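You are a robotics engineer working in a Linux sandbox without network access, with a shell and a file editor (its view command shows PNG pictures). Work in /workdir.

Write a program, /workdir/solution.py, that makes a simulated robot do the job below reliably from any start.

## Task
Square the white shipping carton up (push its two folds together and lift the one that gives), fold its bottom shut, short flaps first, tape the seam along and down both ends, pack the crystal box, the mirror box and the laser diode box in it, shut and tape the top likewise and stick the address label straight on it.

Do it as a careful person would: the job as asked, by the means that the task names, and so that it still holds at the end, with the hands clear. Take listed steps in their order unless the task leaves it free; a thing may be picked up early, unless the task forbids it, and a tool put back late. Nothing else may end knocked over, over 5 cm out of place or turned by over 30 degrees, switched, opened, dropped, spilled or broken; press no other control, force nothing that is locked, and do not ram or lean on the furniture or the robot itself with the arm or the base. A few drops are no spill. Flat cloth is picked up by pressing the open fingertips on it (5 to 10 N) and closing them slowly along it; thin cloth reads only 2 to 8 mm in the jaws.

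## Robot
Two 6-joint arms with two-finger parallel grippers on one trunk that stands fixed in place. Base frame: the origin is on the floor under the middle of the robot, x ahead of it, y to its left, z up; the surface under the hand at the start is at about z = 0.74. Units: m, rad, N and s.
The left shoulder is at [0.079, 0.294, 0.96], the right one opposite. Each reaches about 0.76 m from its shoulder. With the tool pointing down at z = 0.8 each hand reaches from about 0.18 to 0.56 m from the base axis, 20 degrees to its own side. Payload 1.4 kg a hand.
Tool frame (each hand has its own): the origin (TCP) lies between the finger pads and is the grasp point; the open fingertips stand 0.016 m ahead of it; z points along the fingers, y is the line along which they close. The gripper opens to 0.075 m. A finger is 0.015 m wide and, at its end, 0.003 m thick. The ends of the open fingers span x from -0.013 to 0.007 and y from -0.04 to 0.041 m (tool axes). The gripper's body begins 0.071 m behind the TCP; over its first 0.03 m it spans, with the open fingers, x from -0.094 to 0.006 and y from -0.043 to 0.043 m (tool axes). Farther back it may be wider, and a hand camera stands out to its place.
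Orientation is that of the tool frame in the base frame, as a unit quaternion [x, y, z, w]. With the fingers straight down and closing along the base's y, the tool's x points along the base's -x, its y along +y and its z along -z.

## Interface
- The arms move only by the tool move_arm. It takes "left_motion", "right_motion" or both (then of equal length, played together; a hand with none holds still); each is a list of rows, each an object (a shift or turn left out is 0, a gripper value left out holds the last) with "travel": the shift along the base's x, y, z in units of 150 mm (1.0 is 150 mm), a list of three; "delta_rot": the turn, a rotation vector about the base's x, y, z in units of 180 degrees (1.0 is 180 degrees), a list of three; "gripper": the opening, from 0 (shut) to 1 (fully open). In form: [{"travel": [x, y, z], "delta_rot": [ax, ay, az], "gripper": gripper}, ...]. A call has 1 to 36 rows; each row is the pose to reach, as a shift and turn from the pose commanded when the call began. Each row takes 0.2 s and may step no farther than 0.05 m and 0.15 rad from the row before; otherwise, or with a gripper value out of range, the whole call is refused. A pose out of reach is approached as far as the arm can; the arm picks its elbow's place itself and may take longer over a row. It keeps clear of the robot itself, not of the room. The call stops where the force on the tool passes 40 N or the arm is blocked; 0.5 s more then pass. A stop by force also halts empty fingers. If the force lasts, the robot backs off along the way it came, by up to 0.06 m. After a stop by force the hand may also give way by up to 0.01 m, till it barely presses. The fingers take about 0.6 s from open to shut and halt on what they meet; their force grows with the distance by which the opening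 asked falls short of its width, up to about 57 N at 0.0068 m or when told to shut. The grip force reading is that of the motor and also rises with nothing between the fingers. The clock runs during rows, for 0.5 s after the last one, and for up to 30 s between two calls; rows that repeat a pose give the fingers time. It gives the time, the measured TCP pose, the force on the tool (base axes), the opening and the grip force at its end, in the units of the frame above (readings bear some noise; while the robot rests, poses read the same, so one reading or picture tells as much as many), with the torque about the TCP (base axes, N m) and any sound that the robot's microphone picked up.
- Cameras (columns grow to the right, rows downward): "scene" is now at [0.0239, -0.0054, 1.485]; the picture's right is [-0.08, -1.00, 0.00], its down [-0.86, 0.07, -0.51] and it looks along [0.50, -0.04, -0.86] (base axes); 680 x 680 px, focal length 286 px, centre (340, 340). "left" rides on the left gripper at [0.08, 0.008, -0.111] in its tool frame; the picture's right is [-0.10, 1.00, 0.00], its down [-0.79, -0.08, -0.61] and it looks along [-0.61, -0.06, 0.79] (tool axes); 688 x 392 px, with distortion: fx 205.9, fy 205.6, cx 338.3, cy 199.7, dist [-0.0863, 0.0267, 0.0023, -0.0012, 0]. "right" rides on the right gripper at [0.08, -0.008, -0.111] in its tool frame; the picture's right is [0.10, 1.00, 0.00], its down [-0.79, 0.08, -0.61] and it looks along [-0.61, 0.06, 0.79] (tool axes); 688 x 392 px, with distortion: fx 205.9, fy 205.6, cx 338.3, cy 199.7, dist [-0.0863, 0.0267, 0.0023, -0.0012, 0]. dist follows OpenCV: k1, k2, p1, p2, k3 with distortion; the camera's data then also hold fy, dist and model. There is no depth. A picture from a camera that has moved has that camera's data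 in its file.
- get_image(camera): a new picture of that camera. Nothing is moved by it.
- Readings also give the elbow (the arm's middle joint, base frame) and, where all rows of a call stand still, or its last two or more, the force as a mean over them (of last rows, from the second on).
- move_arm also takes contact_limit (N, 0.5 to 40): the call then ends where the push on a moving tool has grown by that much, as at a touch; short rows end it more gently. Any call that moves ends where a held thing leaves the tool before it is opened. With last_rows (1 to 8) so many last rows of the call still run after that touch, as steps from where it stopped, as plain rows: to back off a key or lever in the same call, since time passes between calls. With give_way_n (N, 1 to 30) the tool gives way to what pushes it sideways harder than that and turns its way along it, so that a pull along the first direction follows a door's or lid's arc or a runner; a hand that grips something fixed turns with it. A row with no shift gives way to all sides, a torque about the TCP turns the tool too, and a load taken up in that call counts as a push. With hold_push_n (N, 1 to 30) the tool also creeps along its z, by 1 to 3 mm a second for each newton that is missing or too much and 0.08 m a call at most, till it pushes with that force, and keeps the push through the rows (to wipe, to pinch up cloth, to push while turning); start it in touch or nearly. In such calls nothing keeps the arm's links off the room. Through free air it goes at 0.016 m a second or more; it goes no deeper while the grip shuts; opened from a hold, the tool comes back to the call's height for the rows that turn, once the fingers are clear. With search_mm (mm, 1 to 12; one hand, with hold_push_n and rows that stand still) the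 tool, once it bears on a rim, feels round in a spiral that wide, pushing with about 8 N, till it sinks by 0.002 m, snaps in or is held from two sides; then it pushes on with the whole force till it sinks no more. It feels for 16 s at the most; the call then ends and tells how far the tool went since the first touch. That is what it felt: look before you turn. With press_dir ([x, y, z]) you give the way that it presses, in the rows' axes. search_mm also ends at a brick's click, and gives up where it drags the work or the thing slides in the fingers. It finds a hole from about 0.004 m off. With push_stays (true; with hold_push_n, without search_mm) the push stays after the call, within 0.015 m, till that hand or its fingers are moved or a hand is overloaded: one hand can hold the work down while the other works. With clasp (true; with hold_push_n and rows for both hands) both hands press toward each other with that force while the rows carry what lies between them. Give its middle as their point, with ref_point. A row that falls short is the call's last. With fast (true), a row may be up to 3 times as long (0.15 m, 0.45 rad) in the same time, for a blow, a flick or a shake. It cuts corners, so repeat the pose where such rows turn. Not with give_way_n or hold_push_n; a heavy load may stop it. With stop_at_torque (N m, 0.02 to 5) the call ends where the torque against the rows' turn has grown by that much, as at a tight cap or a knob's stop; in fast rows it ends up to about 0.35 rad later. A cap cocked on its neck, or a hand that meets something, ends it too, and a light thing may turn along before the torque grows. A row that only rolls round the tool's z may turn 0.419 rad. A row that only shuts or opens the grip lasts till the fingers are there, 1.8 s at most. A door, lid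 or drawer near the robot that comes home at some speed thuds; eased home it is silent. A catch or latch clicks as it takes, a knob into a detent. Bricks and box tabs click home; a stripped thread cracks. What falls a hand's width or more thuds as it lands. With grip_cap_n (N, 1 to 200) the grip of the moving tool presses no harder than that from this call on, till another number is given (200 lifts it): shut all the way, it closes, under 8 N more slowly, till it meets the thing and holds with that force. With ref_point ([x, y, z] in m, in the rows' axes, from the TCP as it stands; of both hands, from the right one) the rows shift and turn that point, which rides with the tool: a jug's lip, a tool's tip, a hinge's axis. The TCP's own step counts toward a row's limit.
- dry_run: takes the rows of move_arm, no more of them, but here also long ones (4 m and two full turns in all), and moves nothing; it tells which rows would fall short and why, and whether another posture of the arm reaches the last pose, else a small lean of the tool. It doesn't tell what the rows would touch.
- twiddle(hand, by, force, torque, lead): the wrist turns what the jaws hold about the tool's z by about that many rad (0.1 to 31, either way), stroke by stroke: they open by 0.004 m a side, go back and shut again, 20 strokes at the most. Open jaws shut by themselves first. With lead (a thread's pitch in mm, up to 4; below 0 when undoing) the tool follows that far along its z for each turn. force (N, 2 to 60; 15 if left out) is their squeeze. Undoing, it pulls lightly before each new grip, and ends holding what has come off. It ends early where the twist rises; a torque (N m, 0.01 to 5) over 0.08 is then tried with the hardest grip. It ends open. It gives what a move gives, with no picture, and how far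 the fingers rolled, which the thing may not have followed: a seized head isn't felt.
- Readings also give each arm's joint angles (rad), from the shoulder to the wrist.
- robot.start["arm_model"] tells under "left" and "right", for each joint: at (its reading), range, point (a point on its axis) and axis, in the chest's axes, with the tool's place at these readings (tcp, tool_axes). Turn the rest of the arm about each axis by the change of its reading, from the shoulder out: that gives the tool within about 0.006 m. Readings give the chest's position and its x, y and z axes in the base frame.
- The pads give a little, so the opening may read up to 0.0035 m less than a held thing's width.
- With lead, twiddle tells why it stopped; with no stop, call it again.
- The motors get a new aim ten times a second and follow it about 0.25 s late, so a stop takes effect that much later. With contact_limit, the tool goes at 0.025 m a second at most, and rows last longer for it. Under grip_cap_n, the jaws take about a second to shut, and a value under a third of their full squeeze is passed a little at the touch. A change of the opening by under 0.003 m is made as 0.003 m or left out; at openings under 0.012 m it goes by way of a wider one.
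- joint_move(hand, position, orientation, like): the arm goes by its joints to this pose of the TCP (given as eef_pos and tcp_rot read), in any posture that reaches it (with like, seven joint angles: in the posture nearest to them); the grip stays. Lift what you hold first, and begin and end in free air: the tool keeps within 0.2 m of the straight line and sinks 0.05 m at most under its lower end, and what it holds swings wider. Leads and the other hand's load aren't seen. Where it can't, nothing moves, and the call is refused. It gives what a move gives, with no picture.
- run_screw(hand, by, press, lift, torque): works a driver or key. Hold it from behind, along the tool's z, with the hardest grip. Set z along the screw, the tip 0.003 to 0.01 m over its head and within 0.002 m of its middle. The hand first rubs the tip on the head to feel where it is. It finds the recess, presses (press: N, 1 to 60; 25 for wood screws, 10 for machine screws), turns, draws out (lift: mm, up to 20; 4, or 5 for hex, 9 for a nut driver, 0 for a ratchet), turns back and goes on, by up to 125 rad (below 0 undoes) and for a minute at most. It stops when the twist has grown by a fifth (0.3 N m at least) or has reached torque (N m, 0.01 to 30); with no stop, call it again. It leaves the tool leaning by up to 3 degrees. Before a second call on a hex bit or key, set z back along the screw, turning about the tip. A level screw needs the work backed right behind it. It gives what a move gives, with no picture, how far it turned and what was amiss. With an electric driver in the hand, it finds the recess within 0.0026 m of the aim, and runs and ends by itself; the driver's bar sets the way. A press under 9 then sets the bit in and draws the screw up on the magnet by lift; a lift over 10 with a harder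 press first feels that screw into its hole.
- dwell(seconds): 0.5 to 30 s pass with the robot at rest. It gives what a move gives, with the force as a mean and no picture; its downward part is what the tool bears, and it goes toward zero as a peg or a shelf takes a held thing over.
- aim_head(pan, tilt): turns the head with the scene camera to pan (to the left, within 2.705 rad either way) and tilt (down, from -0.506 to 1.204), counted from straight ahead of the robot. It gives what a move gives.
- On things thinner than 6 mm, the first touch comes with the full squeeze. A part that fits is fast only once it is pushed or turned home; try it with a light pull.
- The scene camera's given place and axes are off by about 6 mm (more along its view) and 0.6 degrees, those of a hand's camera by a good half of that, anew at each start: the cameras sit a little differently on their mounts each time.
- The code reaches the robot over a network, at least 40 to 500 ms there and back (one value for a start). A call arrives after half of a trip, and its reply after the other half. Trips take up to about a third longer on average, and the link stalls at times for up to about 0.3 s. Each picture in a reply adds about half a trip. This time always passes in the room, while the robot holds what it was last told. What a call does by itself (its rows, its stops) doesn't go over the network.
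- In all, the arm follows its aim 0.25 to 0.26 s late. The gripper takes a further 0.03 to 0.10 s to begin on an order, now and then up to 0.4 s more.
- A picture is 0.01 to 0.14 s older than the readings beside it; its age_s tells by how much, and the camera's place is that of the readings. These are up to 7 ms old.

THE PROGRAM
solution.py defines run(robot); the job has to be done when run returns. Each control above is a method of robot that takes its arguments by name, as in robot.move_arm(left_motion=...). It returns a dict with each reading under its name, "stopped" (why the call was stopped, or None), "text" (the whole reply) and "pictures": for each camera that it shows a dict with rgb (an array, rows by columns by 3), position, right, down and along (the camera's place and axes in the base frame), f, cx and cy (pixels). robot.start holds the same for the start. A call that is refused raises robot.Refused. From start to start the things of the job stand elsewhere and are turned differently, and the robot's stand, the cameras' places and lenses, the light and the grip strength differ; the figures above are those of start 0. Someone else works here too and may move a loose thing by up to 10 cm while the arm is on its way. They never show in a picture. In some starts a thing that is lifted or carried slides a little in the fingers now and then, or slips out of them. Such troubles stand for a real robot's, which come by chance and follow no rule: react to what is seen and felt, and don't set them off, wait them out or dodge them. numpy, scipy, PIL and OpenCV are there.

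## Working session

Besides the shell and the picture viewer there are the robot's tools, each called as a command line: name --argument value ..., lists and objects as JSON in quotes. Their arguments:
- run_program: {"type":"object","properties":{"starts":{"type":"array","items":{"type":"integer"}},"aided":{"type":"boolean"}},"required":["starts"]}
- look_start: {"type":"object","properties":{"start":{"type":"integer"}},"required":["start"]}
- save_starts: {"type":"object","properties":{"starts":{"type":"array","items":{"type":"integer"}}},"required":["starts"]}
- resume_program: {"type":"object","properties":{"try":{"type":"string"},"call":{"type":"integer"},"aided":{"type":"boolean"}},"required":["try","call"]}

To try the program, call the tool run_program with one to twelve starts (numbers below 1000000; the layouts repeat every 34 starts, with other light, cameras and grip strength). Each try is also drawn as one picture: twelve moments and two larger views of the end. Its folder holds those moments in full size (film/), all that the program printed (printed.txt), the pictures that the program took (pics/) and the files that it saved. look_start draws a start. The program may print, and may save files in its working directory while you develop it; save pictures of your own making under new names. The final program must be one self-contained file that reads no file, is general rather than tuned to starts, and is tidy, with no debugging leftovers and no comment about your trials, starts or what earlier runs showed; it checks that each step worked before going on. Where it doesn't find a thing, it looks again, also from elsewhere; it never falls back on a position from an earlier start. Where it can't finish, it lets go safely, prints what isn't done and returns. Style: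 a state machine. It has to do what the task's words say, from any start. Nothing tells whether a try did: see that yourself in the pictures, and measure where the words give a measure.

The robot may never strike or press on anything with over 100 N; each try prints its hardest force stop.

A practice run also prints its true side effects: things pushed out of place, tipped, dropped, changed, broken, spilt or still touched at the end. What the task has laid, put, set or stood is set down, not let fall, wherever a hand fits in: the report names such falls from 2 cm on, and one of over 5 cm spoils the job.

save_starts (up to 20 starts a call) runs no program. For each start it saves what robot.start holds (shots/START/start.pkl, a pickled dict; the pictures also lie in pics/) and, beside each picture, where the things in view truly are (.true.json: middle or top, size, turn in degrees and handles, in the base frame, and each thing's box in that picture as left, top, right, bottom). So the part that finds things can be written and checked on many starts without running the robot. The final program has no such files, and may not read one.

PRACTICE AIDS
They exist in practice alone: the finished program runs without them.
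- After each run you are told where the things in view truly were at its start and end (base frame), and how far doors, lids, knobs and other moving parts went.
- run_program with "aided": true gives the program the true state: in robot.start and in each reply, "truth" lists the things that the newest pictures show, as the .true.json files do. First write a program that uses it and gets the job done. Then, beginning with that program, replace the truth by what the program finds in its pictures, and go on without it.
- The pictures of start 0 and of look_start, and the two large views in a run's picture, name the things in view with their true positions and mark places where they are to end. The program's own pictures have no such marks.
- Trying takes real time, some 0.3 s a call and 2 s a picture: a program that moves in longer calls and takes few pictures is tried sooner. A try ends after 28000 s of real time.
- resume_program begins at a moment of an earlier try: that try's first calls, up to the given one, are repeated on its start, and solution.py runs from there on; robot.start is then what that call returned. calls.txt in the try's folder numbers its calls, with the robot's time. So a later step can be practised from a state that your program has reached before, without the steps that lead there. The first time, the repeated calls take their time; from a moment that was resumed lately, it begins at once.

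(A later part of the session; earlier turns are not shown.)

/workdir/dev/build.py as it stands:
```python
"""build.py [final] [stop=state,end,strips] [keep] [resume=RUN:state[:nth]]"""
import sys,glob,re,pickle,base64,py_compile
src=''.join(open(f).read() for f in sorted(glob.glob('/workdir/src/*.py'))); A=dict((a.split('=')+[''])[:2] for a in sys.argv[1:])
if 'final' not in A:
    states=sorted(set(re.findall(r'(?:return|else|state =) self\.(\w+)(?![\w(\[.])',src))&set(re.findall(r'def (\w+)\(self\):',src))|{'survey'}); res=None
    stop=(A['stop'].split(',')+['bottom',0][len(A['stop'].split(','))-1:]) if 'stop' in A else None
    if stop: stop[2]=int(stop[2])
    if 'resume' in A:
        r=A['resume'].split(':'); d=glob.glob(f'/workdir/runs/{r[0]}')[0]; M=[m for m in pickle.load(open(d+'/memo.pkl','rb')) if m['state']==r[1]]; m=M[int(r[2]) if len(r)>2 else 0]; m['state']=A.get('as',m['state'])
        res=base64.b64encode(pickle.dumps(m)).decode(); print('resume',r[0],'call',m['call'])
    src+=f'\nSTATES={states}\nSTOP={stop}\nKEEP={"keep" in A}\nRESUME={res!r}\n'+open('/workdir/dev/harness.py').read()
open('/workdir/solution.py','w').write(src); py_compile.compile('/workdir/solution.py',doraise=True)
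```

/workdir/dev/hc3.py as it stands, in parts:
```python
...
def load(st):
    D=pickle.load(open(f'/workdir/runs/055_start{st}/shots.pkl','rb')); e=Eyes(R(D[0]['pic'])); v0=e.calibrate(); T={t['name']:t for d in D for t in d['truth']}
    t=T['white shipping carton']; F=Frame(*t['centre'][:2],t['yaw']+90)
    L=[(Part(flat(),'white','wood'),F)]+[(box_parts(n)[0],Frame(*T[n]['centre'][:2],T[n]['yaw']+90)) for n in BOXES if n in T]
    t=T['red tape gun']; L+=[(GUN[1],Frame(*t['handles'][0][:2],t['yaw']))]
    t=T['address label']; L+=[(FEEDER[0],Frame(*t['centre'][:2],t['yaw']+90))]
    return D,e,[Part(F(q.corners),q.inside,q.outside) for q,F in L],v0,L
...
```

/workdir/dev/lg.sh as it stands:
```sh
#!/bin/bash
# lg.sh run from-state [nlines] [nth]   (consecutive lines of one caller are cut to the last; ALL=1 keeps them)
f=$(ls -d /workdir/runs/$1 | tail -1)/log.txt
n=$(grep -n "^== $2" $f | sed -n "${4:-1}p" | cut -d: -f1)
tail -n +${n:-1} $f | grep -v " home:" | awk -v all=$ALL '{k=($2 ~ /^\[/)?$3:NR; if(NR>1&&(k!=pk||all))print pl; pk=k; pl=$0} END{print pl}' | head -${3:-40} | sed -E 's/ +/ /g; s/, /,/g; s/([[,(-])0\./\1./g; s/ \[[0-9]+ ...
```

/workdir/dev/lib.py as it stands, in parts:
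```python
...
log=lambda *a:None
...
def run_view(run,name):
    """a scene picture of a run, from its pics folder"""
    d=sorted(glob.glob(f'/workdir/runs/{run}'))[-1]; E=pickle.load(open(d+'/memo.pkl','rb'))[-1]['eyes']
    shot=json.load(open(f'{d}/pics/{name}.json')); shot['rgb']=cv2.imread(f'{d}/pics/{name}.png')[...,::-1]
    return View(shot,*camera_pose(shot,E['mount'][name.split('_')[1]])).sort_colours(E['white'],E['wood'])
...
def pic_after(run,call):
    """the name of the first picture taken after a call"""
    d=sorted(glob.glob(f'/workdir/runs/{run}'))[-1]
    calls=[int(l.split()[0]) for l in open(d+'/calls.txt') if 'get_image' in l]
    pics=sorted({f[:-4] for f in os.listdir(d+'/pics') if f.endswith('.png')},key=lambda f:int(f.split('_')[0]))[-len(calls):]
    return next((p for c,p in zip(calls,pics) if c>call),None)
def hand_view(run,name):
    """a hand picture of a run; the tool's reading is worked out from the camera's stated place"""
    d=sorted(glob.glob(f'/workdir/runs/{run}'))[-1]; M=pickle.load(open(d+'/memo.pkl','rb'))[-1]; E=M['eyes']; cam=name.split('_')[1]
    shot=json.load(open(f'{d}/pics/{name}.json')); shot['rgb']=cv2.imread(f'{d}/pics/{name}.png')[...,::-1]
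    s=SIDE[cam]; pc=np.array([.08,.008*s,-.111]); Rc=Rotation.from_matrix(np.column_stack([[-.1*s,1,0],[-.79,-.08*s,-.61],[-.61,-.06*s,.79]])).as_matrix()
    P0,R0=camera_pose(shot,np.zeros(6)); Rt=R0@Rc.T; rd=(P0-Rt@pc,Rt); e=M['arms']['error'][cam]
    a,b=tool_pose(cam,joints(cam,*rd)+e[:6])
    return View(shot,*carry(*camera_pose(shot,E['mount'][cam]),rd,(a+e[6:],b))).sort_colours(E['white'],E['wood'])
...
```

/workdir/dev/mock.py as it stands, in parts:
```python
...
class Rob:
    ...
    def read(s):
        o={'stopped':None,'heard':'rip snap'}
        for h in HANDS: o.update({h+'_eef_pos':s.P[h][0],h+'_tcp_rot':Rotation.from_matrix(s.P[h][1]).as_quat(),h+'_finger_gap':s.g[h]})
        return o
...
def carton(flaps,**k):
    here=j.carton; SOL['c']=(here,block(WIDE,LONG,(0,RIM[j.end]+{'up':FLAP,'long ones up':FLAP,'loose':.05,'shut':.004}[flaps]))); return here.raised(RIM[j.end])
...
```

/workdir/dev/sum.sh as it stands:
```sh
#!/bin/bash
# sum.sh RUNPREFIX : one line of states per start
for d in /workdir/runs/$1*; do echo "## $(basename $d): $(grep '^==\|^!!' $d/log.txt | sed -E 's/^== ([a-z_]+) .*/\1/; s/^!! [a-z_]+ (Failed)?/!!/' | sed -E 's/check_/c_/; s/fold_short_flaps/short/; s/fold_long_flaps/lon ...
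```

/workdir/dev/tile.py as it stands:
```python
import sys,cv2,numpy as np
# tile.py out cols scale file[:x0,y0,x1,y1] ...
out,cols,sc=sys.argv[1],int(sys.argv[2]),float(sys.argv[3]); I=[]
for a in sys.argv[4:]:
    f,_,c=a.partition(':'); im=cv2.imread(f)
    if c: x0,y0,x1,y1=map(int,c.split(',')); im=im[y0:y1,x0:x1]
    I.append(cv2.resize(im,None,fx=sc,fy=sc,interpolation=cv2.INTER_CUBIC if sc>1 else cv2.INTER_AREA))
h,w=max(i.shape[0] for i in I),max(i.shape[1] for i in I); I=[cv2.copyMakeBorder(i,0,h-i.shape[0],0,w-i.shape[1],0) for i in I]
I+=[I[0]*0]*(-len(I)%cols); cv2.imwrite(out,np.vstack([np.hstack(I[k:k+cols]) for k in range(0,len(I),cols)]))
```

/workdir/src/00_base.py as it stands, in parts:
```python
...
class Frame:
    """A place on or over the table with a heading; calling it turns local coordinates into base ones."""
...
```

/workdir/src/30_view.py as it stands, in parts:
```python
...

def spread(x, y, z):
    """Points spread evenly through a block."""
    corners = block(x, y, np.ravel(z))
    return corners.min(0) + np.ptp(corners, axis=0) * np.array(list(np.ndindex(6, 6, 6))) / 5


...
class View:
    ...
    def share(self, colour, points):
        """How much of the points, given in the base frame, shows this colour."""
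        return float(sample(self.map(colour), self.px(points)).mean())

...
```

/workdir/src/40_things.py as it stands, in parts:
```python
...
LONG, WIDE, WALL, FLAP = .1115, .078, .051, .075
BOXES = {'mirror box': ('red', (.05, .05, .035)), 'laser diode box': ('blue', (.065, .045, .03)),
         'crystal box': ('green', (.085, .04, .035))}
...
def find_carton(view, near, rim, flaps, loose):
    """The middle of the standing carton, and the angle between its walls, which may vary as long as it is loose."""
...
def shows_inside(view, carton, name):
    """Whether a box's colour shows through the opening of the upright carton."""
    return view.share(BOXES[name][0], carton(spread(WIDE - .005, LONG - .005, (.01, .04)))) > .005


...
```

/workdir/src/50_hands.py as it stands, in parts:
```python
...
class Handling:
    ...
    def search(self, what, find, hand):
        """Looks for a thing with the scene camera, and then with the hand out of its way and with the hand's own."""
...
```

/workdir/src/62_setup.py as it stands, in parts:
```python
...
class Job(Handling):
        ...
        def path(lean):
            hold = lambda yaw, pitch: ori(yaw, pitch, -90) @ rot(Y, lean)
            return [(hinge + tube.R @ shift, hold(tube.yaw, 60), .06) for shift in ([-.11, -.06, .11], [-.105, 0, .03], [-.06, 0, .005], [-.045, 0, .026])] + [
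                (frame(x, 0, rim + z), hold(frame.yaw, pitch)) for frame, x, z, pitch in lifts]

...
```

```bash
cd /workdir && dev/sum.sh 153
```

```text
## 153_start188:  survey make_roomx2 clear_gun slide_flatx4 square_up c_square stand_up c_standing short long TAPED TIPPED PACKED short long TAPED FINISHED
taped 1.00 1.00; taped 1.00 1.00; taped 1.00 1.00; taped 1.00 1.00; askew 0.73 0.00; 
## 153_start189:  survey make_roomx3 clear_gun slide_flatx2 square_up c_square stand_up c_standing short long TAPED TIPPED pack c_packing pack c_packing pack !!('the mirror box is not to be seen') c_packing pack c_packing short long tape !!('the arm was stopped (stopped in row 30 (right hand): the held thin c_tape turnx4 tape c_tape FINISHED
taped 1.00 1.00; taped 1.00 1.00; taped 1.00 1.00; taped 1.00 1.00; askew 1.05 0.02; 
## 153_start190:  survey make_roomx2 clear_gun slide_flatx2 square_up c_square stand_up c_standing short long TAPED TIPPED PACKED short long TAPED FINISHED
taped 1.00 1.00; taped 1.00 1.00; taped 1.00 1.00; taped 1.00 1.00; askew -0.28 0.02; 
## 153_start191:  START !!('the fold did not give') c_square slide_flat square_up !!('the fold did not give') c_square slide_flat square_up c_square stand_up c_standing short long TAPED TIPPED pack c_packing pack c_packing pack !!('the laser diode box is not in the fingers') c_packing pack c_packing short long TAPED FINISHED
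taped 1.00 1.00; taped 1.00 1.00; taped 1.00 1.00; taped 1.00 1.00; askew 1.82 0.00; 
## 153_start192:  survey make_roomx3 clear_gun slide_flatx2 square_up c_square stand_up c_standing short long TAPED TIPPED PACKED short long TAPED FINISHED
taped 1.00 1.00; taped 1.00 1.00; taped 1.00 1.00; taped 1.00 1.00; askew 1.31 0.00; 
## 153_start193:  START c_square stand_up c_standing short long TAPED TIPPED PACKED short long TAPED FINISHED
taped 1.00 1.00; taped 1.00 1.00; taped 1.00 1.00; taped 1.00 1.00; askew 0.65 0.00; 
```

```bash
cd /workdir && grep -n "^== \(check_packing\|pack\|fold_short\)" runs/153_start189/log.txt | cut -c1-60; cat > /tmp/a.py <<'E'
exec(open('dev/lib.py').read())
r='153_start189'
calls=[int(re.search(r'call (\d+)',l).group(1)) for l in open(f'runs/{r}/log.txt') if l.startswith('== check_packing')]
d=f'runs/{r}'
fs=[]
for c in calls[1:]:
    p=pic_after(r,c)
    k=c
    while 'left' not in p: k+=1; p=pic_after(r,k)
    fs.append(f'{d}/pics/{p}.png:140,0,560,300')
print(fs); os.system('python3 dev/tile.py /tmp/t.png 3 1 '+' '.join(fs))
E
python3 /tmp/a.py; dev/lg.sh 153_start189 pack 22 2 | cut -c1-150
```

```text
120:== fold_short_flaps bottom call 125 t 211 | C[0.334, -0.
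403:== pack top call 351 t 636 | C[0.305, -0.068, 0.792] y90
431:== check_packing top call 377 t 688 | C[0.314, -0.07, 0.
435:== pack top call 382 t 696 | C[0.314, -0.07, 0.792] y90 
454:== check_packing top call 399 t 726 | C[0.314, -0.07, 0.
458:== pack top call 404 t 734 | C[0.314, -0.07, 0.792] y90 
478:== check_packing top call 422 t 754 | C[0.314, -0.07, 0.
483:== pack top call 428 t 764 | C[0.314, -0.07, 0.792] y90 
502:== check_packing top call 445 t 795 | C[0.313, -0.066, 0
506:== fold_short_flaps top call 450 t 803 | C[0.313, -0.066
['runs/153_start189/pics/437_left.png:140,0,560,300', 'runs/153_start189/pics/461_left.png:140,0,560,300', 'runs/153_start189/pics/483_left.png:140,0,560,300']
== pack top call 382 t 696 | C[.314,-.07,.792] y90 t90 w89
 ? find_carton 0.103 up False ('(.390,-.069,-1.0)',90.0) T(.237,-.070,180.0)
 ? find_box mirror box (.392,.295,-1.2) T(.237,-.070,180.0)
 room 0.04855581004939504
 385 :885 l e[2,2,2] F[0,0,-1] g75 | C[.314,-.07,.792] y90 t90 w89
 386 :886 l e[2,1,2] F[0,0,-1] g75 | C[.314,-.07,.792] y90 t90 w89
 ? refine (.393,.296,-1.0) T(.237,-.070,180.0)
 388 :891 l e[1,0,1] F[0,0,-1] g75 | C[.314,-.07,.792] y90 t90 w89
 389 :894 l e[1,0,0] F[0,0,0] g50 | C[.314,-.07,.792] y90 t90 w89
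 390 :1686 l e[-4,1,-5] F[-1,0,3] g50 H[-2,-1,21] gf13 | C[.314,-.07,.792] y90 t90 w89
 ? find_carton 0.103 up False ('(.390,-.069,-.9)',90.0) T(.237,-.070,180.0)
 392 :1692 l e[-3,2,-3] F[0,0,1] g50 H[1,-4,15] gf12 | C[.314,-.07,.792] y90 t90 w89
 393 :1695 l e[-1,3,-2] F[0,0,0] g50 H[0,1,16] gf12 | C[.314,-.07,.792] y90 t90 w89
 396 :1696 l e[1,-2,5] F[0,0,0] g50 H[-2,0,15] gf13 | C[.314,-.07,.792] y90 t90 w89
 397 :1697 l e[-3,5,-2] F[0,0,-2] g50 H[-2,2,16] gf12 | C[.314,-.07,.792] y90 t90 w89
 398 :1701 l e[0,1,1] F[0,0,0] g60 | C[.314,-.07,.792] y90 t90 w89
 399 :1702 l e[1,-1,-3] F[0,0,1] g60 | C[.314,-.07,.792] y90 t90 w89
== check_packing top call 399 t 726 | C[.314,-.07,.792] y90 t90 w89
 400 :1709 l e[0,3,1] F[0,-1,-1] g60 | C[.314,-.07,.792] y90 t90 w89
 402 :1711 l e[2,-2,1] F[0,0,0] g60 | C[.314,-.07,.792] y90 t90 w89
== pack top call 404 t 734 | C[.314,-.07,.792] y90 t90 w89
 ? find_carton 0.103 up False ('(.390,-.066,.9)',90.0) T(.237,-.070,180.0)
```

View /tmp/t.png

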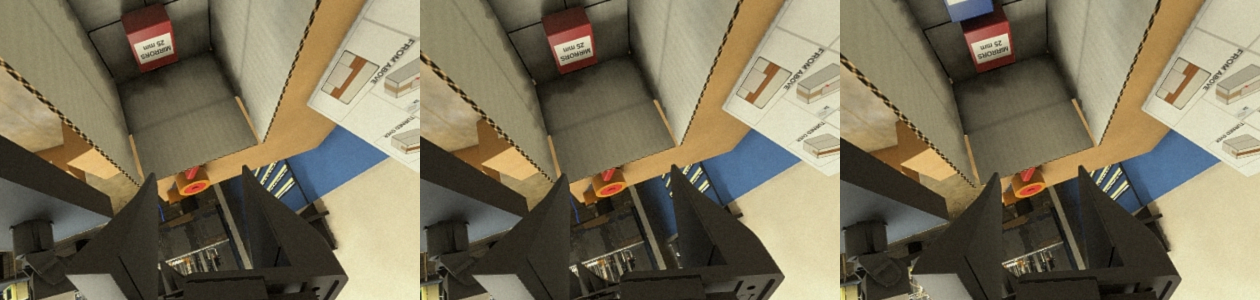

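```bash
cd /workdir && cat > /tmp/a.py <<'E'
exec(open('dev/lib.py').read())
def dense(v,c,name):
    pts=np.array(list(product(np.linspace(-.07,.07,30),np.linspace(-.1,.1,45),(.02,.035))))
    return v.share(BOXES[name][0],c(pts))
for d in sorted(glob.glob('runs/1[45]*_start*')):
    r=os.path.basename(d); L=open(d+'/log.txt').read()
    if L.count('== check_packing')!=3 or not os.path.exists(d+'/memo.pkl') : continue
    calls=[int(x) for x in re.findall(r'== check_packing top call (\d+)',L)]
    row=[]
    for c in calls:
        k=c; p=pic_after(r,k)
        while 'left' not in p: k+=1; p=pic_after(r,k)
        s=f'{int(p[:3])+3:03d}'; sc=pic_after(r,k+2)
        while 'scene' not in sc: k+=1; sc=pic_after(r,k+2)
        h,v=hand_view(r,p),run_view(r,sc)
        cart=find_carton(v,Frame(.39,-.07,0),.103,'up',False)[0]
        row.append(' '.join(f'{max(dense(w,cart,n) for w in (h,v))*1000:3.0f}' for n in ('crystal box','mirror box','laser diode box')))
    print(r,' | '.join(row))
E
python3 /tmp/a.py 2>&1 | tail -30
```

```text
140_start108  72   0   0 |  72  28   0 |  70  30  17
140_start63  78   0   0 |  79  33   0 |  75  31  17
140_start66  75   0   0 |  75  30   0 |  70  31  22
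149_start125  82   0   0 |  82  43   0 |  79  39  23
149_start137  73   0   0 |  75  43   0 |  67  39  17
149_start151  74   0   0 |  73  30   0 |  75  30  14
149_start160  67   0   0 |  66  30   0 |  67  32  21
150_start138  69   0   0 |  67  38   0 |  63  40  14
150_start171  73   0   0 |  73  31   0 |  69  30  18
150_start174  67   0   0 |  67  29   0 |  64  33  15
150_start177  70   0   0 |  69  26   0 |  65  27  22
150_start180  71   0   0 |  70  22   0 |  67  23  24
152_start181  65   0   0 |  64  23   0 |  63  25  23
152_start182  80   0   0 |  80  18   0 |  79  18  22
152_start184  67   0   0 |  68  32   0 |  69  32  18
152_start187  82   0   0 |  82  22   0 |  76  22  25
153_start188  76   0   0 |  76  27   0 |  72  26  23
153_start190  70   0   0 |  69  30   0 |  73  29  12
153_start192  69   0   0 |  68  32   0 |  61  32  18
153_start193  76   0   0 |  76  28   0 |  71  27  23
```

```bash
cd /workdir && cat >> /tmp/a.py <<'E'
E
sed -i "s/runs\/1\[45\]\*_start\*/runs\/153_start189/; s/L.count('== check_packing')!=3/False/" /tmp/a.py && python3 /tmp/a.py; cat > /tmp/b.py <<'E'
exec(open('dev/lib.py').read())
h=hand_view('153_start189','437_left')
E=pickle.load(open('runs/153_start189/memo.pkl','rb'))[-1]['eyes']
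for x,y in ((285,25),(275,45),(313,45),(295,68),(250,100)):
    r,g,b=(h.rgb[y-1:y+2,x-1:x+2].mean((0,1))+4)/(E['white']+4); print(round(r,2),round(g/r,2),round(b/g,2),h.colours['red'][y,x])
E
python3 /tmp/b.py
```

```text
153_start189  70   0   0 |  71  24   0 |  69  28   0 |  68  26  21
0.31 0.48 0.92 0.5055078
0.88 0.93 1.08 0.0
0.5 0.61 0.97 0.2552271
0.19 0.57 0.87 0.009939428
0.52 0.95 0.94 0.0
```

```bash
cd /workdir && cat > /tmp/e.py <<'E'
import sys; sys.path.insert(0,'dev'); from ed import *
sub("def spread(x, y, z):","def spread(x, y, z, count=6):")
sub("np.array(list(np.ndindex(6, 6, 6))) / 5","np.array(list(np.ndindex(count, count, count))) / (count - 1)")
sub("carton(spread(WIDE - .005, LONG - .005, (.01, .04)))) > .005","carton(spread(WIDE - .008, LONG - .011, (.02, .035), 28))) > .004")
E
python3 /tmp/e.py; python3 dev/build.py
```

```text
(no output)
```

run_program --starts '[194,195,196,197,198,199]' --aided true

```text
start 194: the program ran to its end; ended at 1883 s after 992 calls; force stops 0; side effects: none; picture: runs/154_start194/film.png
truly, at the start (base frame, m): white shipping carton middle [0.319, 0.002, 0.742], turned -69.0 degrees; crystal box middle [0.339, 0.308, 0.757], turned 72.0 degrees; white shipping carton inside top [0.277, -0.013, 0.818], turned -69.0 degrees; mirror box middle [0.391, 0.2, 0.757], turned -175.0 degrees; laser diode box middle [0.228, 0.179, 0.755], turned 152.0 degrees; address label middle [0.49, 0.161, 0.815], turned -76.0 degrees; white shipping carton front bottom flap middle [0.236, -0.029, 0.742], turned to 0.0 degrees (shut 90.0, open 0.0); white shipping carton left bottom flap middle [0.227, 0.005, 0.748], turned to 0.0 degrees (shut 90.0, open 0.0); white shipping carton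 back bottom flap middle [0.289, -0.169, 0.751], turned to 0.0 degrees (shut 90.0, open 0.0); white shipping carton left wall middle [0.307, 0.035, 0.748], turned to 2.0 degrees (shut 90.0, open 0.0); white shipping carton back wall middle [0.372, -0.138, 0.751], turned to 178.0 degrees (shut 90.0, open 0.0); white shipping carton front top flap middle [0.402, 0.034, 0.742], turned to 0.0 degrees (shut 90.0, open 0.0); white shipping carton left top flap middle [0.386, 0.065, 0.748], turned to 0.0 degrees (shut 90.0, open 0.0); white shipping carton back top flap middle [0.455, -0.106, 0.751], turned to 0.0 degrees (shut 90.0, open 0.0); label feeder middle [0.516, 0.167, 0.777], turned -76.0 degrees; red tape gun middle [0.364, -0.465, 0.769], turned 32.0 degrees
truly, at the end (base frame, m): white shipping carton middle [0.511, -0.146, 0.792], turned -93.0 degrees; address label middle [0.464, -0.144, 0.845], turned 177.0 degrees; red tape gun middle [0.359, -0.466, 0.769], turned 31.0 degrees; white shipping carton right wall middle [0.428, -0.252, 0.792], turned to 90.8 degrees (shut 90.0, open 0.0); white shipping carton right top flap middle [0.431, -0.214, 0.839], turned to 89.8 degrees (shut 90.0, open 0.0); label feeder middle [0.515, 0.167, 0.777], turned -76.0 degrees; white shipping carton back top flap middle [0.396, -0.137, 0.843], turned to 90.1 degrees (shut 90.0, open 0.0); white shipping carton back wall middle [0.358, -0.134, 0.792], turned to 89.2 degrees (shut 90.0, open 0.0); white shipping carton left wall middle [0.441, -0.028, 0.792], turned to 90.8 degrees (shut 90.0, open 0.0)
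truly, parts that move: white shipping carton front bottom flap turns from 90 (shut) to 0 (open) degrees: 0 at the start, -1.6 to 90.3 on the way, 90 at the end; white shipping carton left bottom flap turns from 90 (shut) to 0 (open) degrees: 0 at the start, -0.8 to 91.9 on the way, 89.7 at the end; white shipping carton back bottom flap turns from 90 (shut) to 0 (open) degrees: 0 at the start, -21.8 to 90.3 on the way, 90 at the end; white shipping carton left wall turns from 90 (shut) to 0 (open) degrees: 2 at the start, 2 to 135 on the way, 90.8 at the end; white shipping carton back wall turns from 90 (shut) to 0 (open) degrees: 178 at the start, 45 to 178 on the way, 89.2 at the end; white shipping carton front top flap turns from 90 (shut) to 0 (open) degrees: 0 at the start, -10.4 to 90.3 on the way, 90.1 at the end; white shipping carton left top flap turns from 90 (shut) to 0 (open) degrees: 0 at the start, 0 to 97.9 on the way, 89.8 at the end; white shipping carton back top flap turns from 90 (shut) to 0 (open) degrees: 0 at the start, -22 to 90.3 on the way, 90.1 at the end
tape: the arm was stopped (stopped in row 1 (right hand): the arm was blocked; the commanded pose is now the measured one)
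tape: the arm was stopped (stopped in row 3 (right hand): the arm was blocked; the commanded pose is now the measured one)
tape: the arm was stopped (stopped in row 2 (right hand): the arm was blocked; the commanded pose is now the measured one)
tape: the arm was stopped (stopped in row 3 (right hand): the arm was blocked; the commanded pose is now the measured one)
tape: the arm was stopped (stopped in row 18 (right hand): the arm was blocked; the commanded pose is now the measured one)
tape: the arm was stopped (stopped in row 3 (right hand): the arm was blocked; the commanded pose is now the measured one)
tape: the arm was stopped (stopped in row 2 (right hand): the arm was blocked; the commanded pose is now the measured one)
pack: the laser diode box is not in the fingers
The job is at its end.

start 195: the program ran to its end; ended at 1815 s after 776 calls; force stops 0; side effects: none; picture: runs/154_start195/film.png
truly, at the start (base frame, m): crystal box middle [0.397, 0.147, 0.757], turned -160.0 degrees; white shipping carton inside top [0.485, -0.056, 0.818], turned -103.0 degrees; mirror box middle [0.549, 0.171, 0.757], turned -31.0 degrees; laser diode box middle [0.5, 0.272, 0.755], turned 18.0 degrees; address label middle [0.686, 0.099, 0.815], turned -83.0 degrees; white shipping carton back bottom flap middle [0.407, -0.191, 0.751], turned to 0.0 degrees (shut 90.0, open 0.0); white shipping carton front bottom flap middle [0.442, -0.046, 0.742], turned to 0.0 degrees (shut 90.0, open 0.0); white shipping carton left bottom flap middle [0.453, -0.012, 0.748], turned to 0.0 degrees (shut 90.0, open 0.0); white shipping carton back wall middle [0.494, -0.212, 0.751], turned to 178.0 degrees (shut 90.0, open 0.0); white shipping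 carton left wall middle [0.536, -0.032, 0.748], turned to 2.0 degrees (shut 90.0, open 0.0); white shipping carton back top flap middle [0.58, -0.232, 0.751], turned to 0.0 degrees (shut 90.0, open 0.0); white shipping carton front top flap middle [0.615, -0.086, 0.742], turned to 0.0 degrees (shut 90.0, open 0.0); white shipping carton left top flap middle [0.619, -0.051, 0.748], turned to 0.0 degrees (shut 90.0, open 0.0)
truly, at the end (base frame, m): white shipping carton middle [0.516, -0.146, 0.792], turned -95.0 degrees; address label middle [0.469, -0.145, 0.845], turned 176.0 degrees; white shipping carton right wall middle [0.43, -0.251, 0.792], turned to 89.9 degrees (shut 90.0, open 0.0); white shipping carton right top flap middle [0.433, -0.213, 0.839], turned to 89.8 degrees (shut 90.0, open 0.0); white shipping carton back top flap middle [0.401, -0.136, 0.843], turned to 90.1 degrees (shut 90.0, open 0.0); white shipping carton back wall middle [0.363, -0.133, 0.792], turned to 90.1 degrees (shut 90.0, open 0.0); white shipping carton left wall middle [0.449, -0.028, 0.792], turned to 89.9 degrees (shut 90.0, open 0.0)
truly, parts that move: white shipping carton back bottom flap turns from 90 (shut) to 0 (open) degrees: 0 at the start, -21.2 to 90.3 on the way, 90 at the end; white shipping carton front bottom flap turns from 90 (shut) to 0 (open) degrees: 0 at the start, -8.6 to 90.3 on the way, 90 at the end; white shipping carton left bottom flap turns from 90 (shut) to 0 (open) degrees: 0 at the start, -0.1 to 99.2 on the way, 89.7 at the end; white shipping carton back wall turns from 90 (shut) to 0 (open) degrees: 178 at the start, 45 to 178 on the way, 90.1 at the end; white shipping carton left wall turns from 90 (shut) to 0 (open) degrees: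 2 at the start, 2 to 135 on the way, 89.9 at the end; white shipping carton back top flap turns from 90 (shut) to 0 (open) degrees: 0 at the start, -20 to 90.3 on the way, 90.1 at the end; white shipping carton front top flap turns from 90 (shut) to 0 (open) degrees: 0 at the start, -9 to 90.3 on the way, 90.2 at the end; white shipping carton left top flap turns from 90 (shut) to 0 (open) degrees: 0 at the start, -1.7 to 98 on the way, 89.8 at the end
square_up: the fold did not give
square_up: the fold did not give
square_up: the fold did not give
pack: the mirror box is not in the fingers
The job is at its end.

start 196: the program ran to its end; ended at 1357 s after 715 calls; force stops 0; side effects: none; picture: runs/154_start196/film.png
truly, at the start (base frame, m): white shipping carton middle [0.427, -0.15, 0.742], turned -80.0 degrees; crystal box middle [0.475, 0.247, 0.757], turned 133.0 degrees; white shipping carton inside top [0.383, -0.157, 0.818], turned -80.0 degrees; mirror box middle [0.308, 0.156, 0.757], turned -72.0 degrees; laser diode box middle [0.328, 0.061, 0.755], turned -135.0 degrees; address label middle [0.582, 0.09, 0.815], turned -111.0 degrees; white shipping carton left bottom flap middle [0.337, -0.13, 0.748], turned to 0.0 degrees (shut 90.0, open 0.0); white shipping carton front bottom flap middle [0.339, -0.165, 0.742], turned to 0.0 degrees (shut 90.0, open 0.0); white shipping carton left wall middle [0.421, -0.115, 0.748], turned to 2.0 degrees (shut 90.0, open 0.0); white shipping carton back bottom flap middle [0.365, -0.313, 0.751], turned to 0.0 degrees (shut 90.0, open 0.0); white shipping carton left top flap middle [0.505, -0.1, 0.748], turned to 0.0 degrees (shut 90.0, open 0.0); white shipping carton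 front top flap middle [0.514, -0.134, 0.742], turned to 0.0 degrees (shut 90.0, open 0.0); white shipping carton back wall middle [0.453, -0.297, 0.751], turned to 178.0 degrees (shut 90.0, open 0.0); white shipping carton back top flap middle [0.54, -0.282, 0.751], turned to 0.0 degrees (shut 90.0, open 0.0); label feeder middle [0.606, 0.081, 0.777], turned -111.0 degrees
truly, at the end (base frame, m): white shipping carton middle [0.515, -0.147, 0.792], turned -95.0 degrees; address label middle [0.469, -0.145, 0.845], turned 176.0 degrees; white shipping carton right wall middle [0.428, -0.252, 0.792], turned to 89.9 degrees (shut 90.0, open 0.0); white shipping carton right top flap middle [0.432, -0.214, 0.839], turned to 89.8 degrees (shut 90.0, open 0.0); red tape gun middle [0.501, -0.504, 0.769], turned -15.0 degrees; white shipping carton back top flap middle [0.399, -0.137, 0.843], turned to 90.1 degrees (shut 90.0, open 0.0); white shipping carton back wall middle [0.361, -0.133, 0.792], turned to 90.1 degrees (shut 90.0, open 0.0)
truly, parts that move: white shipping carton left bottom flap turns from 90 (shut) to 0 (open) degrees: 0 at the start, -1.4 to 97.4 on the way, 89.7 at the end; white shipping carton front bottom flap turns from 90 (shut) to 0 (open) degrees: 0 at the start, -1.1 to 90.3 on the way, 90 at the end; white shipping carton left wall turns from 90 (shut) to 0 (open) degrees: 2 at the start, 2 to 135 on the way, 89.9 at the end; white shipping carton back bottom flap turns from 90 (shut) to 0 (open) degrees: 0 at the start, -21.3 to 90.3 on the way, 90 at the end; white shipping carton left top flap turns from 90 (shut) to 0 (open) degrees: 0 at the start, -0.5 to 98.6 on the way, 89.8 at the end; white shipping carton front top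 flap turns from 90 (shut) to 0 (open) degrees: 0 at the start, -10.5 to 90.3 on the way, 90.1 at the end; white shipping carton back wall turns from 90 (shut) to 0 (open) degrees: 178 at the start, 45 to 178 on the way, 90.1 at the end; white shipping carton back top flap turns from 90 (shut) to 0 (open) degrees: 0 at the start, -20.9 to 90.3 on the way, 90.1 at the end
clear_gun: the arm was stopped (stopped in row 5 (right hand): the held thing left the tool; the commanded pose is now the measured one)
square_up: the fold did not give
The job is at its end.

start 197: the program ran to its end; ended at 1382 s after 696 calls; force stops 0; side effects: none; picture: runs/154_start197/film.png
truly, at the start (base frame, m): crystal box middle [0.447, 0.303, 0.757], turned -175.0 degrees; white shipping carton inside top [0.437, -0.063, 0.818], turned -121.0 degrees; mirror box middle [0.318, 0.203, 0.757], turned 174.0 degrees; laser diode box middle [0.404, 0.111, 0.755], turned 3.0 degrees; address label middle [0.588, 0.117, 0.815], turned -94.0 degrees; white shipping carton back bottom flap middle [0.323, -0.169, 0.751], turned to 0.0 degrees (shut 90.0, open 0.0); white shipping carton front bottom flap middle [0.399, -0.04, 0.742], turned to 0.0 degrees (shut 90.0, open 0.0); white shipping carton right bottom flap middle [0.308, -0.201, 0.744], turned to -0.0 degrees (shut 90.0, open 0.0); white shipping carton left bottom flap middle [0.42, -0.012, 0.748], turned to 0.0 degrees (shut 90.0, open 0.0); white shipping carton back wall middle [0.399, -0.214, 0.751], turned to 178.0 degrees (shut 90.0, open 0.0); white shipping carton left wall middle [0.493, -0.055, 0.748], turned to 2.0 degrees (shut 90.0, open 0.0); white shipping carton back top flap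 middle [0.476, -0.259, 0.751], turned to 0.0 degrees (shut 90.0, open 0.0); white shipping carton front top flap middle [0.552, -0.13, 0.742], turned to 0.0 degrees (shut 90.0, open 0.0); white shipping carton left top flap middle [0.566, -0.098, 0.748], turned to 0.0 degrees (shut 90.0, open 0.0); label feeder middle [0.614, 0.115, 0.777], turned -94.0 degrees
truly, at the end (base frame, m): white shipping carton middle [0.515, -0.147, 0.792], turned -95.0 degrees; address label middle [0.467, -0.144, 0.845], turned 176.0 degrees; white shipping carton right wall middle [0.428, -0.251, 0.792], turned to 90.2 degrees (shut 90.0, open 0.0); white shipping carton right top flap middle [0.432, -0.213, 0.839], turned to 89.8 degrees (shut 90.0, open 0.0); red tape gun middle [0.514, -0.452, 0.769], turned 25.0 degrees; white shipping carton back top flap middle [0.4, -0.136, 0.843], turned to 90.1 degrees (shut 90.0, open 0.0); white shipping carton back wall middle [0.362, -0.133, 0.792], turned to 89.8 degrees (shut 90.0, open 0.0)
truly, parts that move: white shipping carton back bottom flap turns from 90 (shut) to 0 (open) degrees: 0 at the start, -21.3 to 90.3 on the way, 90 at the end; white shipping carton front bottom flap turns from 90 (shut) to 0 (open) degrees: 0 at the start, -0.7 to 90.3 on the way, 90 at the end; white shipping carton right bottom flap turns from 90 (shut) to 0 (open) degrees: -0 at the start, -0 to 99.6 on the way, 89.7 at the end; white shipping carton left bottom flap turns from 90 (shut) to 0 (open) degrees: 0 at the start, -0.5 to 97.4 on the way, 89.7 at the end; white shipping carton back wall turns from 90 (shut) to 0 (open) degrees: 178 at the start, 45 to 178 on the way, 89.8 at the end; white shipping carton left wall turns from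 90 (shut) to 0 (open) degrees: 2 at the start, 2 to 135 on the way, 90.2 at the end; white shipping carton back top flap turns from 90 (shut) to 0 (open) degrees: 0 at the start, -20.9 to 90.3 on the way, 90.1 at the end; white shipping carton front top flap turns from 90 (shut) to 0 (open) degrees: 0 at the start, -10.1 to 90.3 on the way, 90.1 at the end
The job is at its end.

start 198: the program ran to its end; ended at 1448 s after 669 calls; force stops 0; side effects: none; picture: runs/154_start198/film.png
truly, at the start (base frame, m): crystal box middle [0.421, 0.22, 0.757], turned -127.0 degrees; white shipping carton inside top [0.506, -0.08, 0.818], turned -109.0 degrees; mirror box middle [0.557, 0.129, 0.757], turned 83.0 degrees; laser diode box middle [0.419, 0.094, 0.755], turned -60.0 degrees; address label middle [0.679, 0.121, 0.815], turned -98.0 degrees; white shipping carton back bottom flap middle [0.416, -0.208, 0.751], turned to 0.0 degrees (shut 90.0, open 0.0); white shipping carton front bottom flap middle [0.464, -0.066, 0.742], turned to 0.0 degrees (shut 90.0, open 0.0); white shipping carton right bottom flap middle [0.408, -0.243, 0.744], turned to -0.0 degrees (shut 90.0, open 0.0); white shipping carton left bottom flap middle [0.479, -0.034, 0.748], turned to 0.0 degrees (shut 90.0, open 0.0); white shipping carton back wall middle [0.5, -0.237, 0.751], turned to 178.0 degrees (shut 90.0, open 0.0); white shipping carton left wall middle [0.559, -0.061, 0.748], turned to 2.0 degrees (shut 90.0, open 0.0); white shipping carton back top flap middle [0.584, -0.265, 0.751], turned to 0.0 degrees (shut 90.0, open 0.0); white shipping carton front top flap middle [0.632, -0.123, 0.742], turned to 0.0 degrees (shut 90.0, open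 0.0); white shipping carton left top flap middle [0.64, -0.088, 0.748], turned to 0.0 degrees (shut 90.0, open 0.0); label feeder middle [0.704, 0.117, 0.777], turned -98.0 degrees
truly, at the end (base frame, m): white shipping carton middle [0.513, -0.146, 0.792], turned -94.0 degrees; address label middle [0.468, -0.149, 0.845], turned 176.0 degrees; white shipping carton right wall middle [0.429, -0.252, 0.792], turned to 90.1 degrees (shut 90.0, open 0.0); white shipping carton right top flap middle [0.432, -0.214, 0.839], turned to 89.8 degrees (shut 90.0, open 0.0); white shipping carton back top flap middle [0.398, -0.138, 0.843], turned to 90.1 degrees (shut 90.0, open 0.0); white shipping carton back wall middle [0.36, -0.135, 0.792], turned to 89.9 degrees (shut 90.0, open 0.0); white shipping carton left wall middle [0.444, -0.029, 0.792], turned to 90.1 degrees (shut 90.0, open 0.0)
truly, parts that move: white shipping carton back bottom flap turns from 90 (shut) to 0 (open) degrees: 0 at the start, -20.9 to 90.3 on the way, 90 at the end; white shipping carton front bottom flap turns from 90 (shut) to 0 (open) degrees: 0 at the start, -9.4 to 90.3 on the way, 90 at the end; white shipping carton right bottom flap turns from 90 (shut) to 0 (open) degrees: -0 at the start, -0 to 99.4 on the way, 89.7 at the end; white shipping carton left bottom flap turns from 90 (shut) to 0 (open) degrees: 0 at the start, -0.6 to 99.3 on the way, 89.7 at the end; white shipping carton back wall turns from 90 (shut) to 0 (open) degrees: 178 at the start, 45 to 178 on the way, 89.9 at the end; white shipping carton left wall turns from 90 (shut) to 0 (open) degrees: 2 at the start, 2 to 135 on the way, 90.1 at the end; white shipping carton back top flap turns from 90 (shut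) to 0 (open) degrees: 0 at the start, -20.3 to 90.3 on the way, 90.1 at the end; white shipping carton front top flap turns from 90 (shut) to 0 (open) degrees: 0 at the start, -10.2 to 90.3 on the way, 90.1 at the end
The job is at its end.

start 199: the program ran to its end; ended at 1526 s after 686 calls; force stops 0; side effects: none; picture: runs/154_start199/film.png
truly, at the start (base frame, m): white shipping carton middle [0.387, -0.159, 0.742], turned -10.0 degrees; crystal box middle [0.402, 0.272, 0.757], turned -15.0 degrees; white shipping carton inside top [0.379, -0.203, 0.818], turned -10.0 degrees; mirror box middle [0.518, 0.239, 0.757], turned -128.0 degrees; laser diode box middle [0.386, 0.068, 0.755], turned -96.0 degrees; address label middle [0.602, 0.085, 0.815], turned -97.0 degrees; white shipping carton left wall middle [0.353, -0.153, 0.748], turned to 2.0 degrees (shut 90.0, open 0.0); white shipping carton left bottom flap middle [0.338, -0.236, 0.748], turned to 0.0 degrees (shut 90.0, open 0.0); white shipping carton front bottom flap middle [0.371, -0.247, 0.742], turned to 0.0 degrees (shut 90.0, open 0.0); white shipping carton left top flap middle [0.368, -0.069, 0.748], turned to 0.0 degrees (shut 90.0, open 0.0); white shipping carton front top flap middle [0.403, -0.072, 0.742], turned to 0.0 degrees (shut 90.0, open 0.0); white shipping carton back wall middle [0.535, -0.186, 0.751], turned to 178.0 degrees (shut 90.0, open 0.0); white shipping carton back bottom flap middle [0.519, -0.273, 0.751], turned to 0.0 degrees (shut 90.0, open 0.0); white shipping carton back top flap middle [0.55, -0.098, 0.751], turned to 0.0 degrees (shut 90.0, open 0.0); red tape gun middle [0.455, -0.405, 0.769], turned -9.0 degrees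; label feeder middle [0.628, 0.082, 0.777], turned -97.0 degrees
truly, at the end (base frame, m): white shipping carton middle [0.516, -0.143, 0.792], turned -95.0 degrees; address label middle [0.469, -0.142, 0.845], turned 177.0 degrees; red tape gun middle [0.453, -0.404, 0.769], turned -10.0 degrees; white shipping carton right wall middle [0.43, -0.248, 0.792], turned to 89.6 degrees (shut 90.0, open 0.0); white shipping carton right top flap middle [0.433, -0.21, 0.839], turned to 89.8 degrees (shut 90.0, open 0.0); white shipping carton back top flap middle [0.401, -0.134, 0.843], turned to 90.1 degrees (shut 90.0, open 0.0); white shipping carton back wall middle [0.363, -0.131, 0.792], turned to 90.4 degrees (shut 90.0, open 0.0); white shipping carton left wall middle [0.449, -0.026, 0.792], turned to 89.6 degrees (shut 90.0, open 0.0)
truly, parts that move: white shipping carton left wall turns from 90 (shut) to 0 (open) degrees: 2 at the start, 2 to 135 on the way, 89.6 at the end; white shipping carton left bottom flap turns from 90 (shut) to 0 (open) degrees: 0 at the start, -0.4 to 94.6 on the way, 89.7 at the end; white shipping carton front bottom flap turns from 90 (shut) to 0 (open) degrees: 0 at the start, -1.5 to 90.3 on the way, 90 at the end; white shipping carton left top flap turns from 90 (shut) to 0 (open) degrees: 0 at the start, 0 to 99.4 on the way, 89.8 at the end; white shipping carton front top flap turns from 90 (shut) to 0 (open) degrees: 0 at the start, -9.8 to 90.3 on the way, 90.1 at the end; white shipping carton back wall turns from 90 (shut) to 0 (open) degrees: 178 at the start, 45 to 178 on the way, 90.4 at the end; white shipping carton back bottom flap turns from 90 (shut) to 0 (open) degrees: 0 at the start, -21.6 to 90.3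 on the way, 90 at the end; white shipping carton back top flap turns from 90 (shut) to 0 (open) degrees: 0 at the start, -20.7 to 90.3 on the way, 90.1 at the end
The job is at its end.
```

```bash
cd /workdir && dev/sum.sh 154
```

```text
## 154_start194:  START c_square stand_up c_standing short long tape !!('the arm was stopped (stopped in row 1 (right hand): the arm was bl c_tape tape !!('the arm was stopped (stopped in row 3 (right hand): the arm was bl c_tape tape !!('the arm was stopped (stopped in row 2 (right hand): the arm was bl c_tape tape !!('the arm was stopped (stopped in row 3 (right hand): the arm was bl c_tape tape !!('the arm was stopped (stopped in row 18 (right hand): the arm was b c_tape tape !!('the arm was stopped (stopped in row 3 (right hand): the arm was bl c_tape tape !!('the arm was stopped (stopped in row 2 (right hand): the arm was bl c_tape turnx3 tape c_tape TIPPED pack c_packing pack c_packing pack !!('the laser diode box is not in the fingers') c_packing pack c_packing short long TAPED FINISHED
taped 1.00 0.00; taped 1.00 0.50; taped 1.00 0.50; taped 1.00 0.50; taped 1.00 0.50; taped 1.00 0.50; taped 1.00 1.00; taped 1.00 1.00; taped 1.00 1.00; taped 1.00 1.00; askew 0.86 0.03; 
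## 154_start195:  survey make_roomx2 clear_gun slide_flatx2 square_up !!('the fold did not give') c_square slide_flat square_up !!('the fold did not give') c_square slide_flat square_up !!('the fold did not give') c_square slide_flat square_up c_square stand_up c_standing short long TAPED TIPPED pack c_packing pack !!('the mirror box is not in the fingers') c_packing pack c_packing pack c_packing short long TAPED FINISHED
taped 1.00 1.00; taped 1.00 1.00; taped 1.00 1.00; taped 1.00 1.00; askew 1.36 0.00; 
## 154_start196:  survey make_roomx2 clear_gun !!('the arm was stopped (stopped in row 5 (right hand): the held thing clear_gun slide_flatx3 square_up !!('the fold did not give') c_square slide_flat square_up c_square stand_up c_standing short long TAPED TIPPED PACKED short long TAPED FINISHED
taped 1.00 1.00; taped 1.00 1.00; taped 1.00 1.00; taped 1.00 1.00; askew 1.18 0.00; 
## 154_start197:  survey make_roomx2 clear_gun slide_flatx2 square_up c_square slide_flatx2 square_up c_square stand_up c_standing short long TAPED TIPPED PACKED short long TAPED FINISHED
taped 1.00 1.00; taped 1.00 1.00; taped 1.00 1.00; taped 1.00 1.00; askew 0.79 0.00; 
## 154_start198:  survey make_roomx2 clear_gun slide_flatx2 square_up c_square stand_up c_standing short long TAPED TIPPED PACKED short long TAPED FINISHED
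taped 1.00 1.00; taped 1.00 1.00; taped 1.00 1.00; taped 1.00 1.00; askew 0.06 0.00; 
## 154_start199:  survey make_roomx2 clear_gun slide_flatx4 square_up c_square stand_up c_standing short long TAPED TIPPED PACKED short long TAPED FINISHED
taped 1.00 1.00; taped 1.00 1.00; taped 1.00 1.00; taped 1.00 1.00; askew 0.54 0.00; 
```

```bash
cd /workdir && grep -B4 "^!! tape" runs/154_start194/log.txt | grep -v "^!!" | sed -E 's/ +/ /g; s/, /,/g; s/\| C.*//' | cut -c1-175 | head -36
```

```text
 206 [362] take_brace:1527<tape:1604 l e[-2,-2,2] a1 F[0,0,0] g60 m22 H[77,-16,30] gf54 
 207 [364] take_brace:1528<tape:1604 l e[1,9,-7] a3 F[0,-2,-7] g60 m34 H[77,-16,29] gf53 
 208 [369] tape:1605 r e[3,1,4] a1 F[-2,0,4] g22 m46 H[81,-19,29] gf53 
 209 [370] roll:1573<tape:1606 l e[0,0,0] a0 F[0,0,0] g60 m33 r e[0,0,0] a0 F[0,0,0] g22 m46 H[81,-18,28] gf53 snap stopped in row 1 (right hand): the arm was blocked; the com
--
 ODD {'stops so far': '1'}
 265 [476] roll:1573<tape:1606 l e[2,10,-7] a3 F[-1,-4,-8] g60 m34 r e[0,3,5] a2 F[2,3,3] g22 m44 H[80,-21,29] gf53 
 roll [ 0. -124. -20.] 2 [2. 0. 1.] 2.0 [-4. -8. -9.] 
 266 [478] roll:1573<tape:1606 l e[0,0,0] a0 F[0,0,0] g60 m34 r e[0,0,0] a0 F[0,0,0] g22 m42 H[81,-20,27] gf52 rip,snap stopped in row 3 (right hand): the arm was blocked; the
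--
 ODD {'stops so far': '2'}
 321 [582] roll:1573<tape:1606 l e[2,7,-7] a3 F[-1,-3,-7] g60 m34 r e[3,6,4] a3 F[-1,1,4] g22 m44 H[81,-18,27] gf54 
 roll [ 0. -136. -20.] 1.5 [-3. 0. 2.] -2.0 [-5. -6. -9.] 
 322 [584] roll:1573<tape:1606 l e[0,0,0] a0 F[0,0,0] g60 m33 r e[0,0,0] a0 F[0,0,0] g22 m43 H[81,-19,26] gf53 snap stopped in row 2 (right hand): the arm was blocked; the com
--
 ODD {'stops so far': '3'}
 377 [689] roll:1573<tape:1606 l e[3,8,-7] a3 F[-1,-3,-7] g60 m34 r e[3,7,3] a3 F[-2,1,4] g22 m45 H[82,-20,28] gf53 rip 
 roll [ 0. -136. -21.] 1.5 [-3. 0. 4.] -1.0 [-3. -7. -7.] rip
 378 [690] roll:1573<tape:1606 l e[0,0,0] a0 F[0,0,0] g60 m34 r e[0,0,0] a0 F[0,0,0] g22 m44 H[81,-19,27] gf53 snap stopped in row 3 (right hand): the arm was blocked; the com
--
 428 [786] take_brace:1527<tape:1604 l e[0,-2,-2] a1 F[0,1,1] g60 m22 H[78,-17,29] gf53 
 ODD {'stops so far': '4'}
 429 [789] take_brace:1528<tape:1604 l e[1,10,-7] a4 F[0,-2,-8] g60 m34 H[78,-17,29] gf53 
 430 [794] tape:1605 r e[0,0,0] a0 F[0,0,0] g22 m47 H[82,-17,28] gf53 snap stopped in row 18 (right hand): the arm was blocked; the commanded pose is now the measured one 
--
 ODD {'stops so far': '5'}
 487 [901] roll:1573<tape:1606 l e[3,4,-6] a2 F[-1,-4,-7] g60 m34 r e[2,3,9] a2 F[1,5,3] g22 m44 H[80,-23,29] gf52 rip 
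 roll [ 0. -121. -20.] 3.5 [3. 0. 2.] 5.0 [ -5. -8. -11.] rip
 488 [903] roll:1573<tape:1606 l e[0,0,0] a0 F[0,0,0] g60 m34 r e[0,0,0] a0 F[0,0,0] g22 m43 H[81,-20,29] gf53 snap stopped in row 3 (right hand): the arm was blocked; the com
--
 ODD {'stops so far': '6'}
 548 [1013] roll:1573<tape:1606 l e[3,-2,-7] a1 F[-1,-5,-6] g60 m33 r e[7,-1,16] a4 F[0,9,3] g22 m36 LAG64 H[79,-27,28] gf53 rip 
 roll [ 0. -111. -47.] 5.5 [5. 0. 5.] 13.0 [-18. -6. -18.] rip
 549 [1015] roll:1573<tape:1606 l e[0,0,0] a0 F[0,0,0] g60 m34 r e[0,0,0] a0 F[0,0,0] g22 m31 H[82,-19,29] gf53 snap stopped in row 2 (right hand): the arm was blocked; the co
```

```bash
cd /workdir && grep -n "LAG" dev/harness.py; awk '/^  196 /,/^!! tape/' runs/154_start194/log.txt | sed -E 's/ +/ /g; s/, /,/g; s/\| C.*//' | cut -c1-140 | head -30; grep -n "^209 \|^266 \|^430 " runs/154_start194/calls.txt | cut -c1-400; grep -c "arm was blocked" runs/1[0-5]*/log.txt | grep -v ":0"
```

```text
63:                if np.linalg.norm(lag) > 46: o += f' LAG{np.linalg.norm(lag):.0f}'
 196 [348] roll:1573<tape:1601 r e[-2,-3,1] a0 F[1,0,-1] g22 m42 H[79,-16,28] gf53 rip 
 roll [ 0. 16. 7.] 3.5 [-0. -1. 0.] 11.0 [ 3. 4. -2.] rip
 197 [349] roll:1573<tape:1601 r e[-2,-3,1] a1 F[1,-1,-3] g22 m41 H[76,-17,29] gf53 
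 roll [ 0. 16. 5.] 5.5 [-2. -0. 0.] 13.0 [ 4. 4. -2.] 
 198 [350] roll:1573<tape:1601 r e[-2,4,0] a2 F[1,-2,-3] g22 m44 H[76,-16,29] gf54 
 roll [0. 0. 3.] 5.5 [-2. 13. 0.] 13.0 [ 5. -4. -2.] 
 199 [351] roll:1573<tape:1601 r e[-2,4,1] a2 F[1,-1,-3] g22 m47 H[76,-16,28] gf54 rip 
 roll [ 0. -17. 3.] 5.5 [-1. 4. 0.] 14.0 [ 6. -6. -2.] rip
 200 [352] roll:1573<tape:1601 r e[-2,5,1] a1 F[1,-2,-3] g22 m51 H[76,-16,29] gf53 rip 
 roll [ 0. -34. 3.] 5.5 [-0. 1. 0.] 14.0 [ 6. -7. -2.] rip
 201 [354] roll:1573<tape:1601 r e[-2,4,1] a2 F[1,-1,-3] g22 m54 H[76,-16,29] gf53 rip 
 roll [ 0. -51. 3.] 5.5 [0. 1. 0.] 14.0 [ 6. -8. -2.] rip
 202 [355] roll:1573<tape:1601 r e[-2,5,1] a1 F[1,-2,-3] g22 m58 H[77,-17,29] gf53 rip 
 roll [ 0. -68. 3.] 5.5 [1. 2. 0.] 13.0 [ 5. -9. -2.] rip
 203 [356] roll:1573<tape:1601 r e[-2,4,1] a1 F[1,-2,-3] g22 m56 H[77,-17,29] gf53 rip 
 roll [ 0. -85. 3.] 5.5 [ 0. -0. 0.] 13.0 [ 5. -9. -2.] rip
 204 [357] roll:1573<tape:1601 r e[-2,5,1] a1 F[1,-2,-3] g22 m55 H[77,-17,29] gf53 rip 
 roll [ 0. -99. 3.] 5.5 [0. 1. 0.] 13.0 [ 5. -9. -2.] rip
 205 [359] tape:1603 l e[-1,0,-5] a1 F[0,1,1] g40 m27 H[77,-16,30] gf53 
 206 [362] take_brace:1527<tape:1604 l e[-2,-2,2] a1 F[0,0,0] g60 m22 H[77,-16,30] gf54 
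 207 [364] take_brace:1528<tape:1604 l e[1,9,-7] a3 F[0,-2,-7] g60 m34 H[77,-16,29] gf53 
 208 [369] tape:1605 r e[3,1,4] a1 F[-2,0,4] g22 m46 H[81,-19,29] gf53 
 209 [370] roll:1573<tape:1606 l e[0,0,0] a0 F[0,0,0] g60 m33 r e[0,0,0] a0 F[0,0,0] g22 m46 H[81,-18,28] gf53 snap stopped in row 1 (right 
!! tape Failed('the arm was stopped (stopped in row 1 (right hand): the arm was blocked; the commanded pose is now the measured one)')
209:209 370.1 s move_arm
266:266 477.5 s move_arm
430:430 793.5 s move_arm
runs/100_start9/log.txt:3
runs/105_start74/log.txt:2
runs/105_start92/log.txt:2
runs/122_start54/log.txt:2
runs/136_start67/log.txt:7
runs/149_start101/log.txt:2
runs/154_start194/log.txt:14
```

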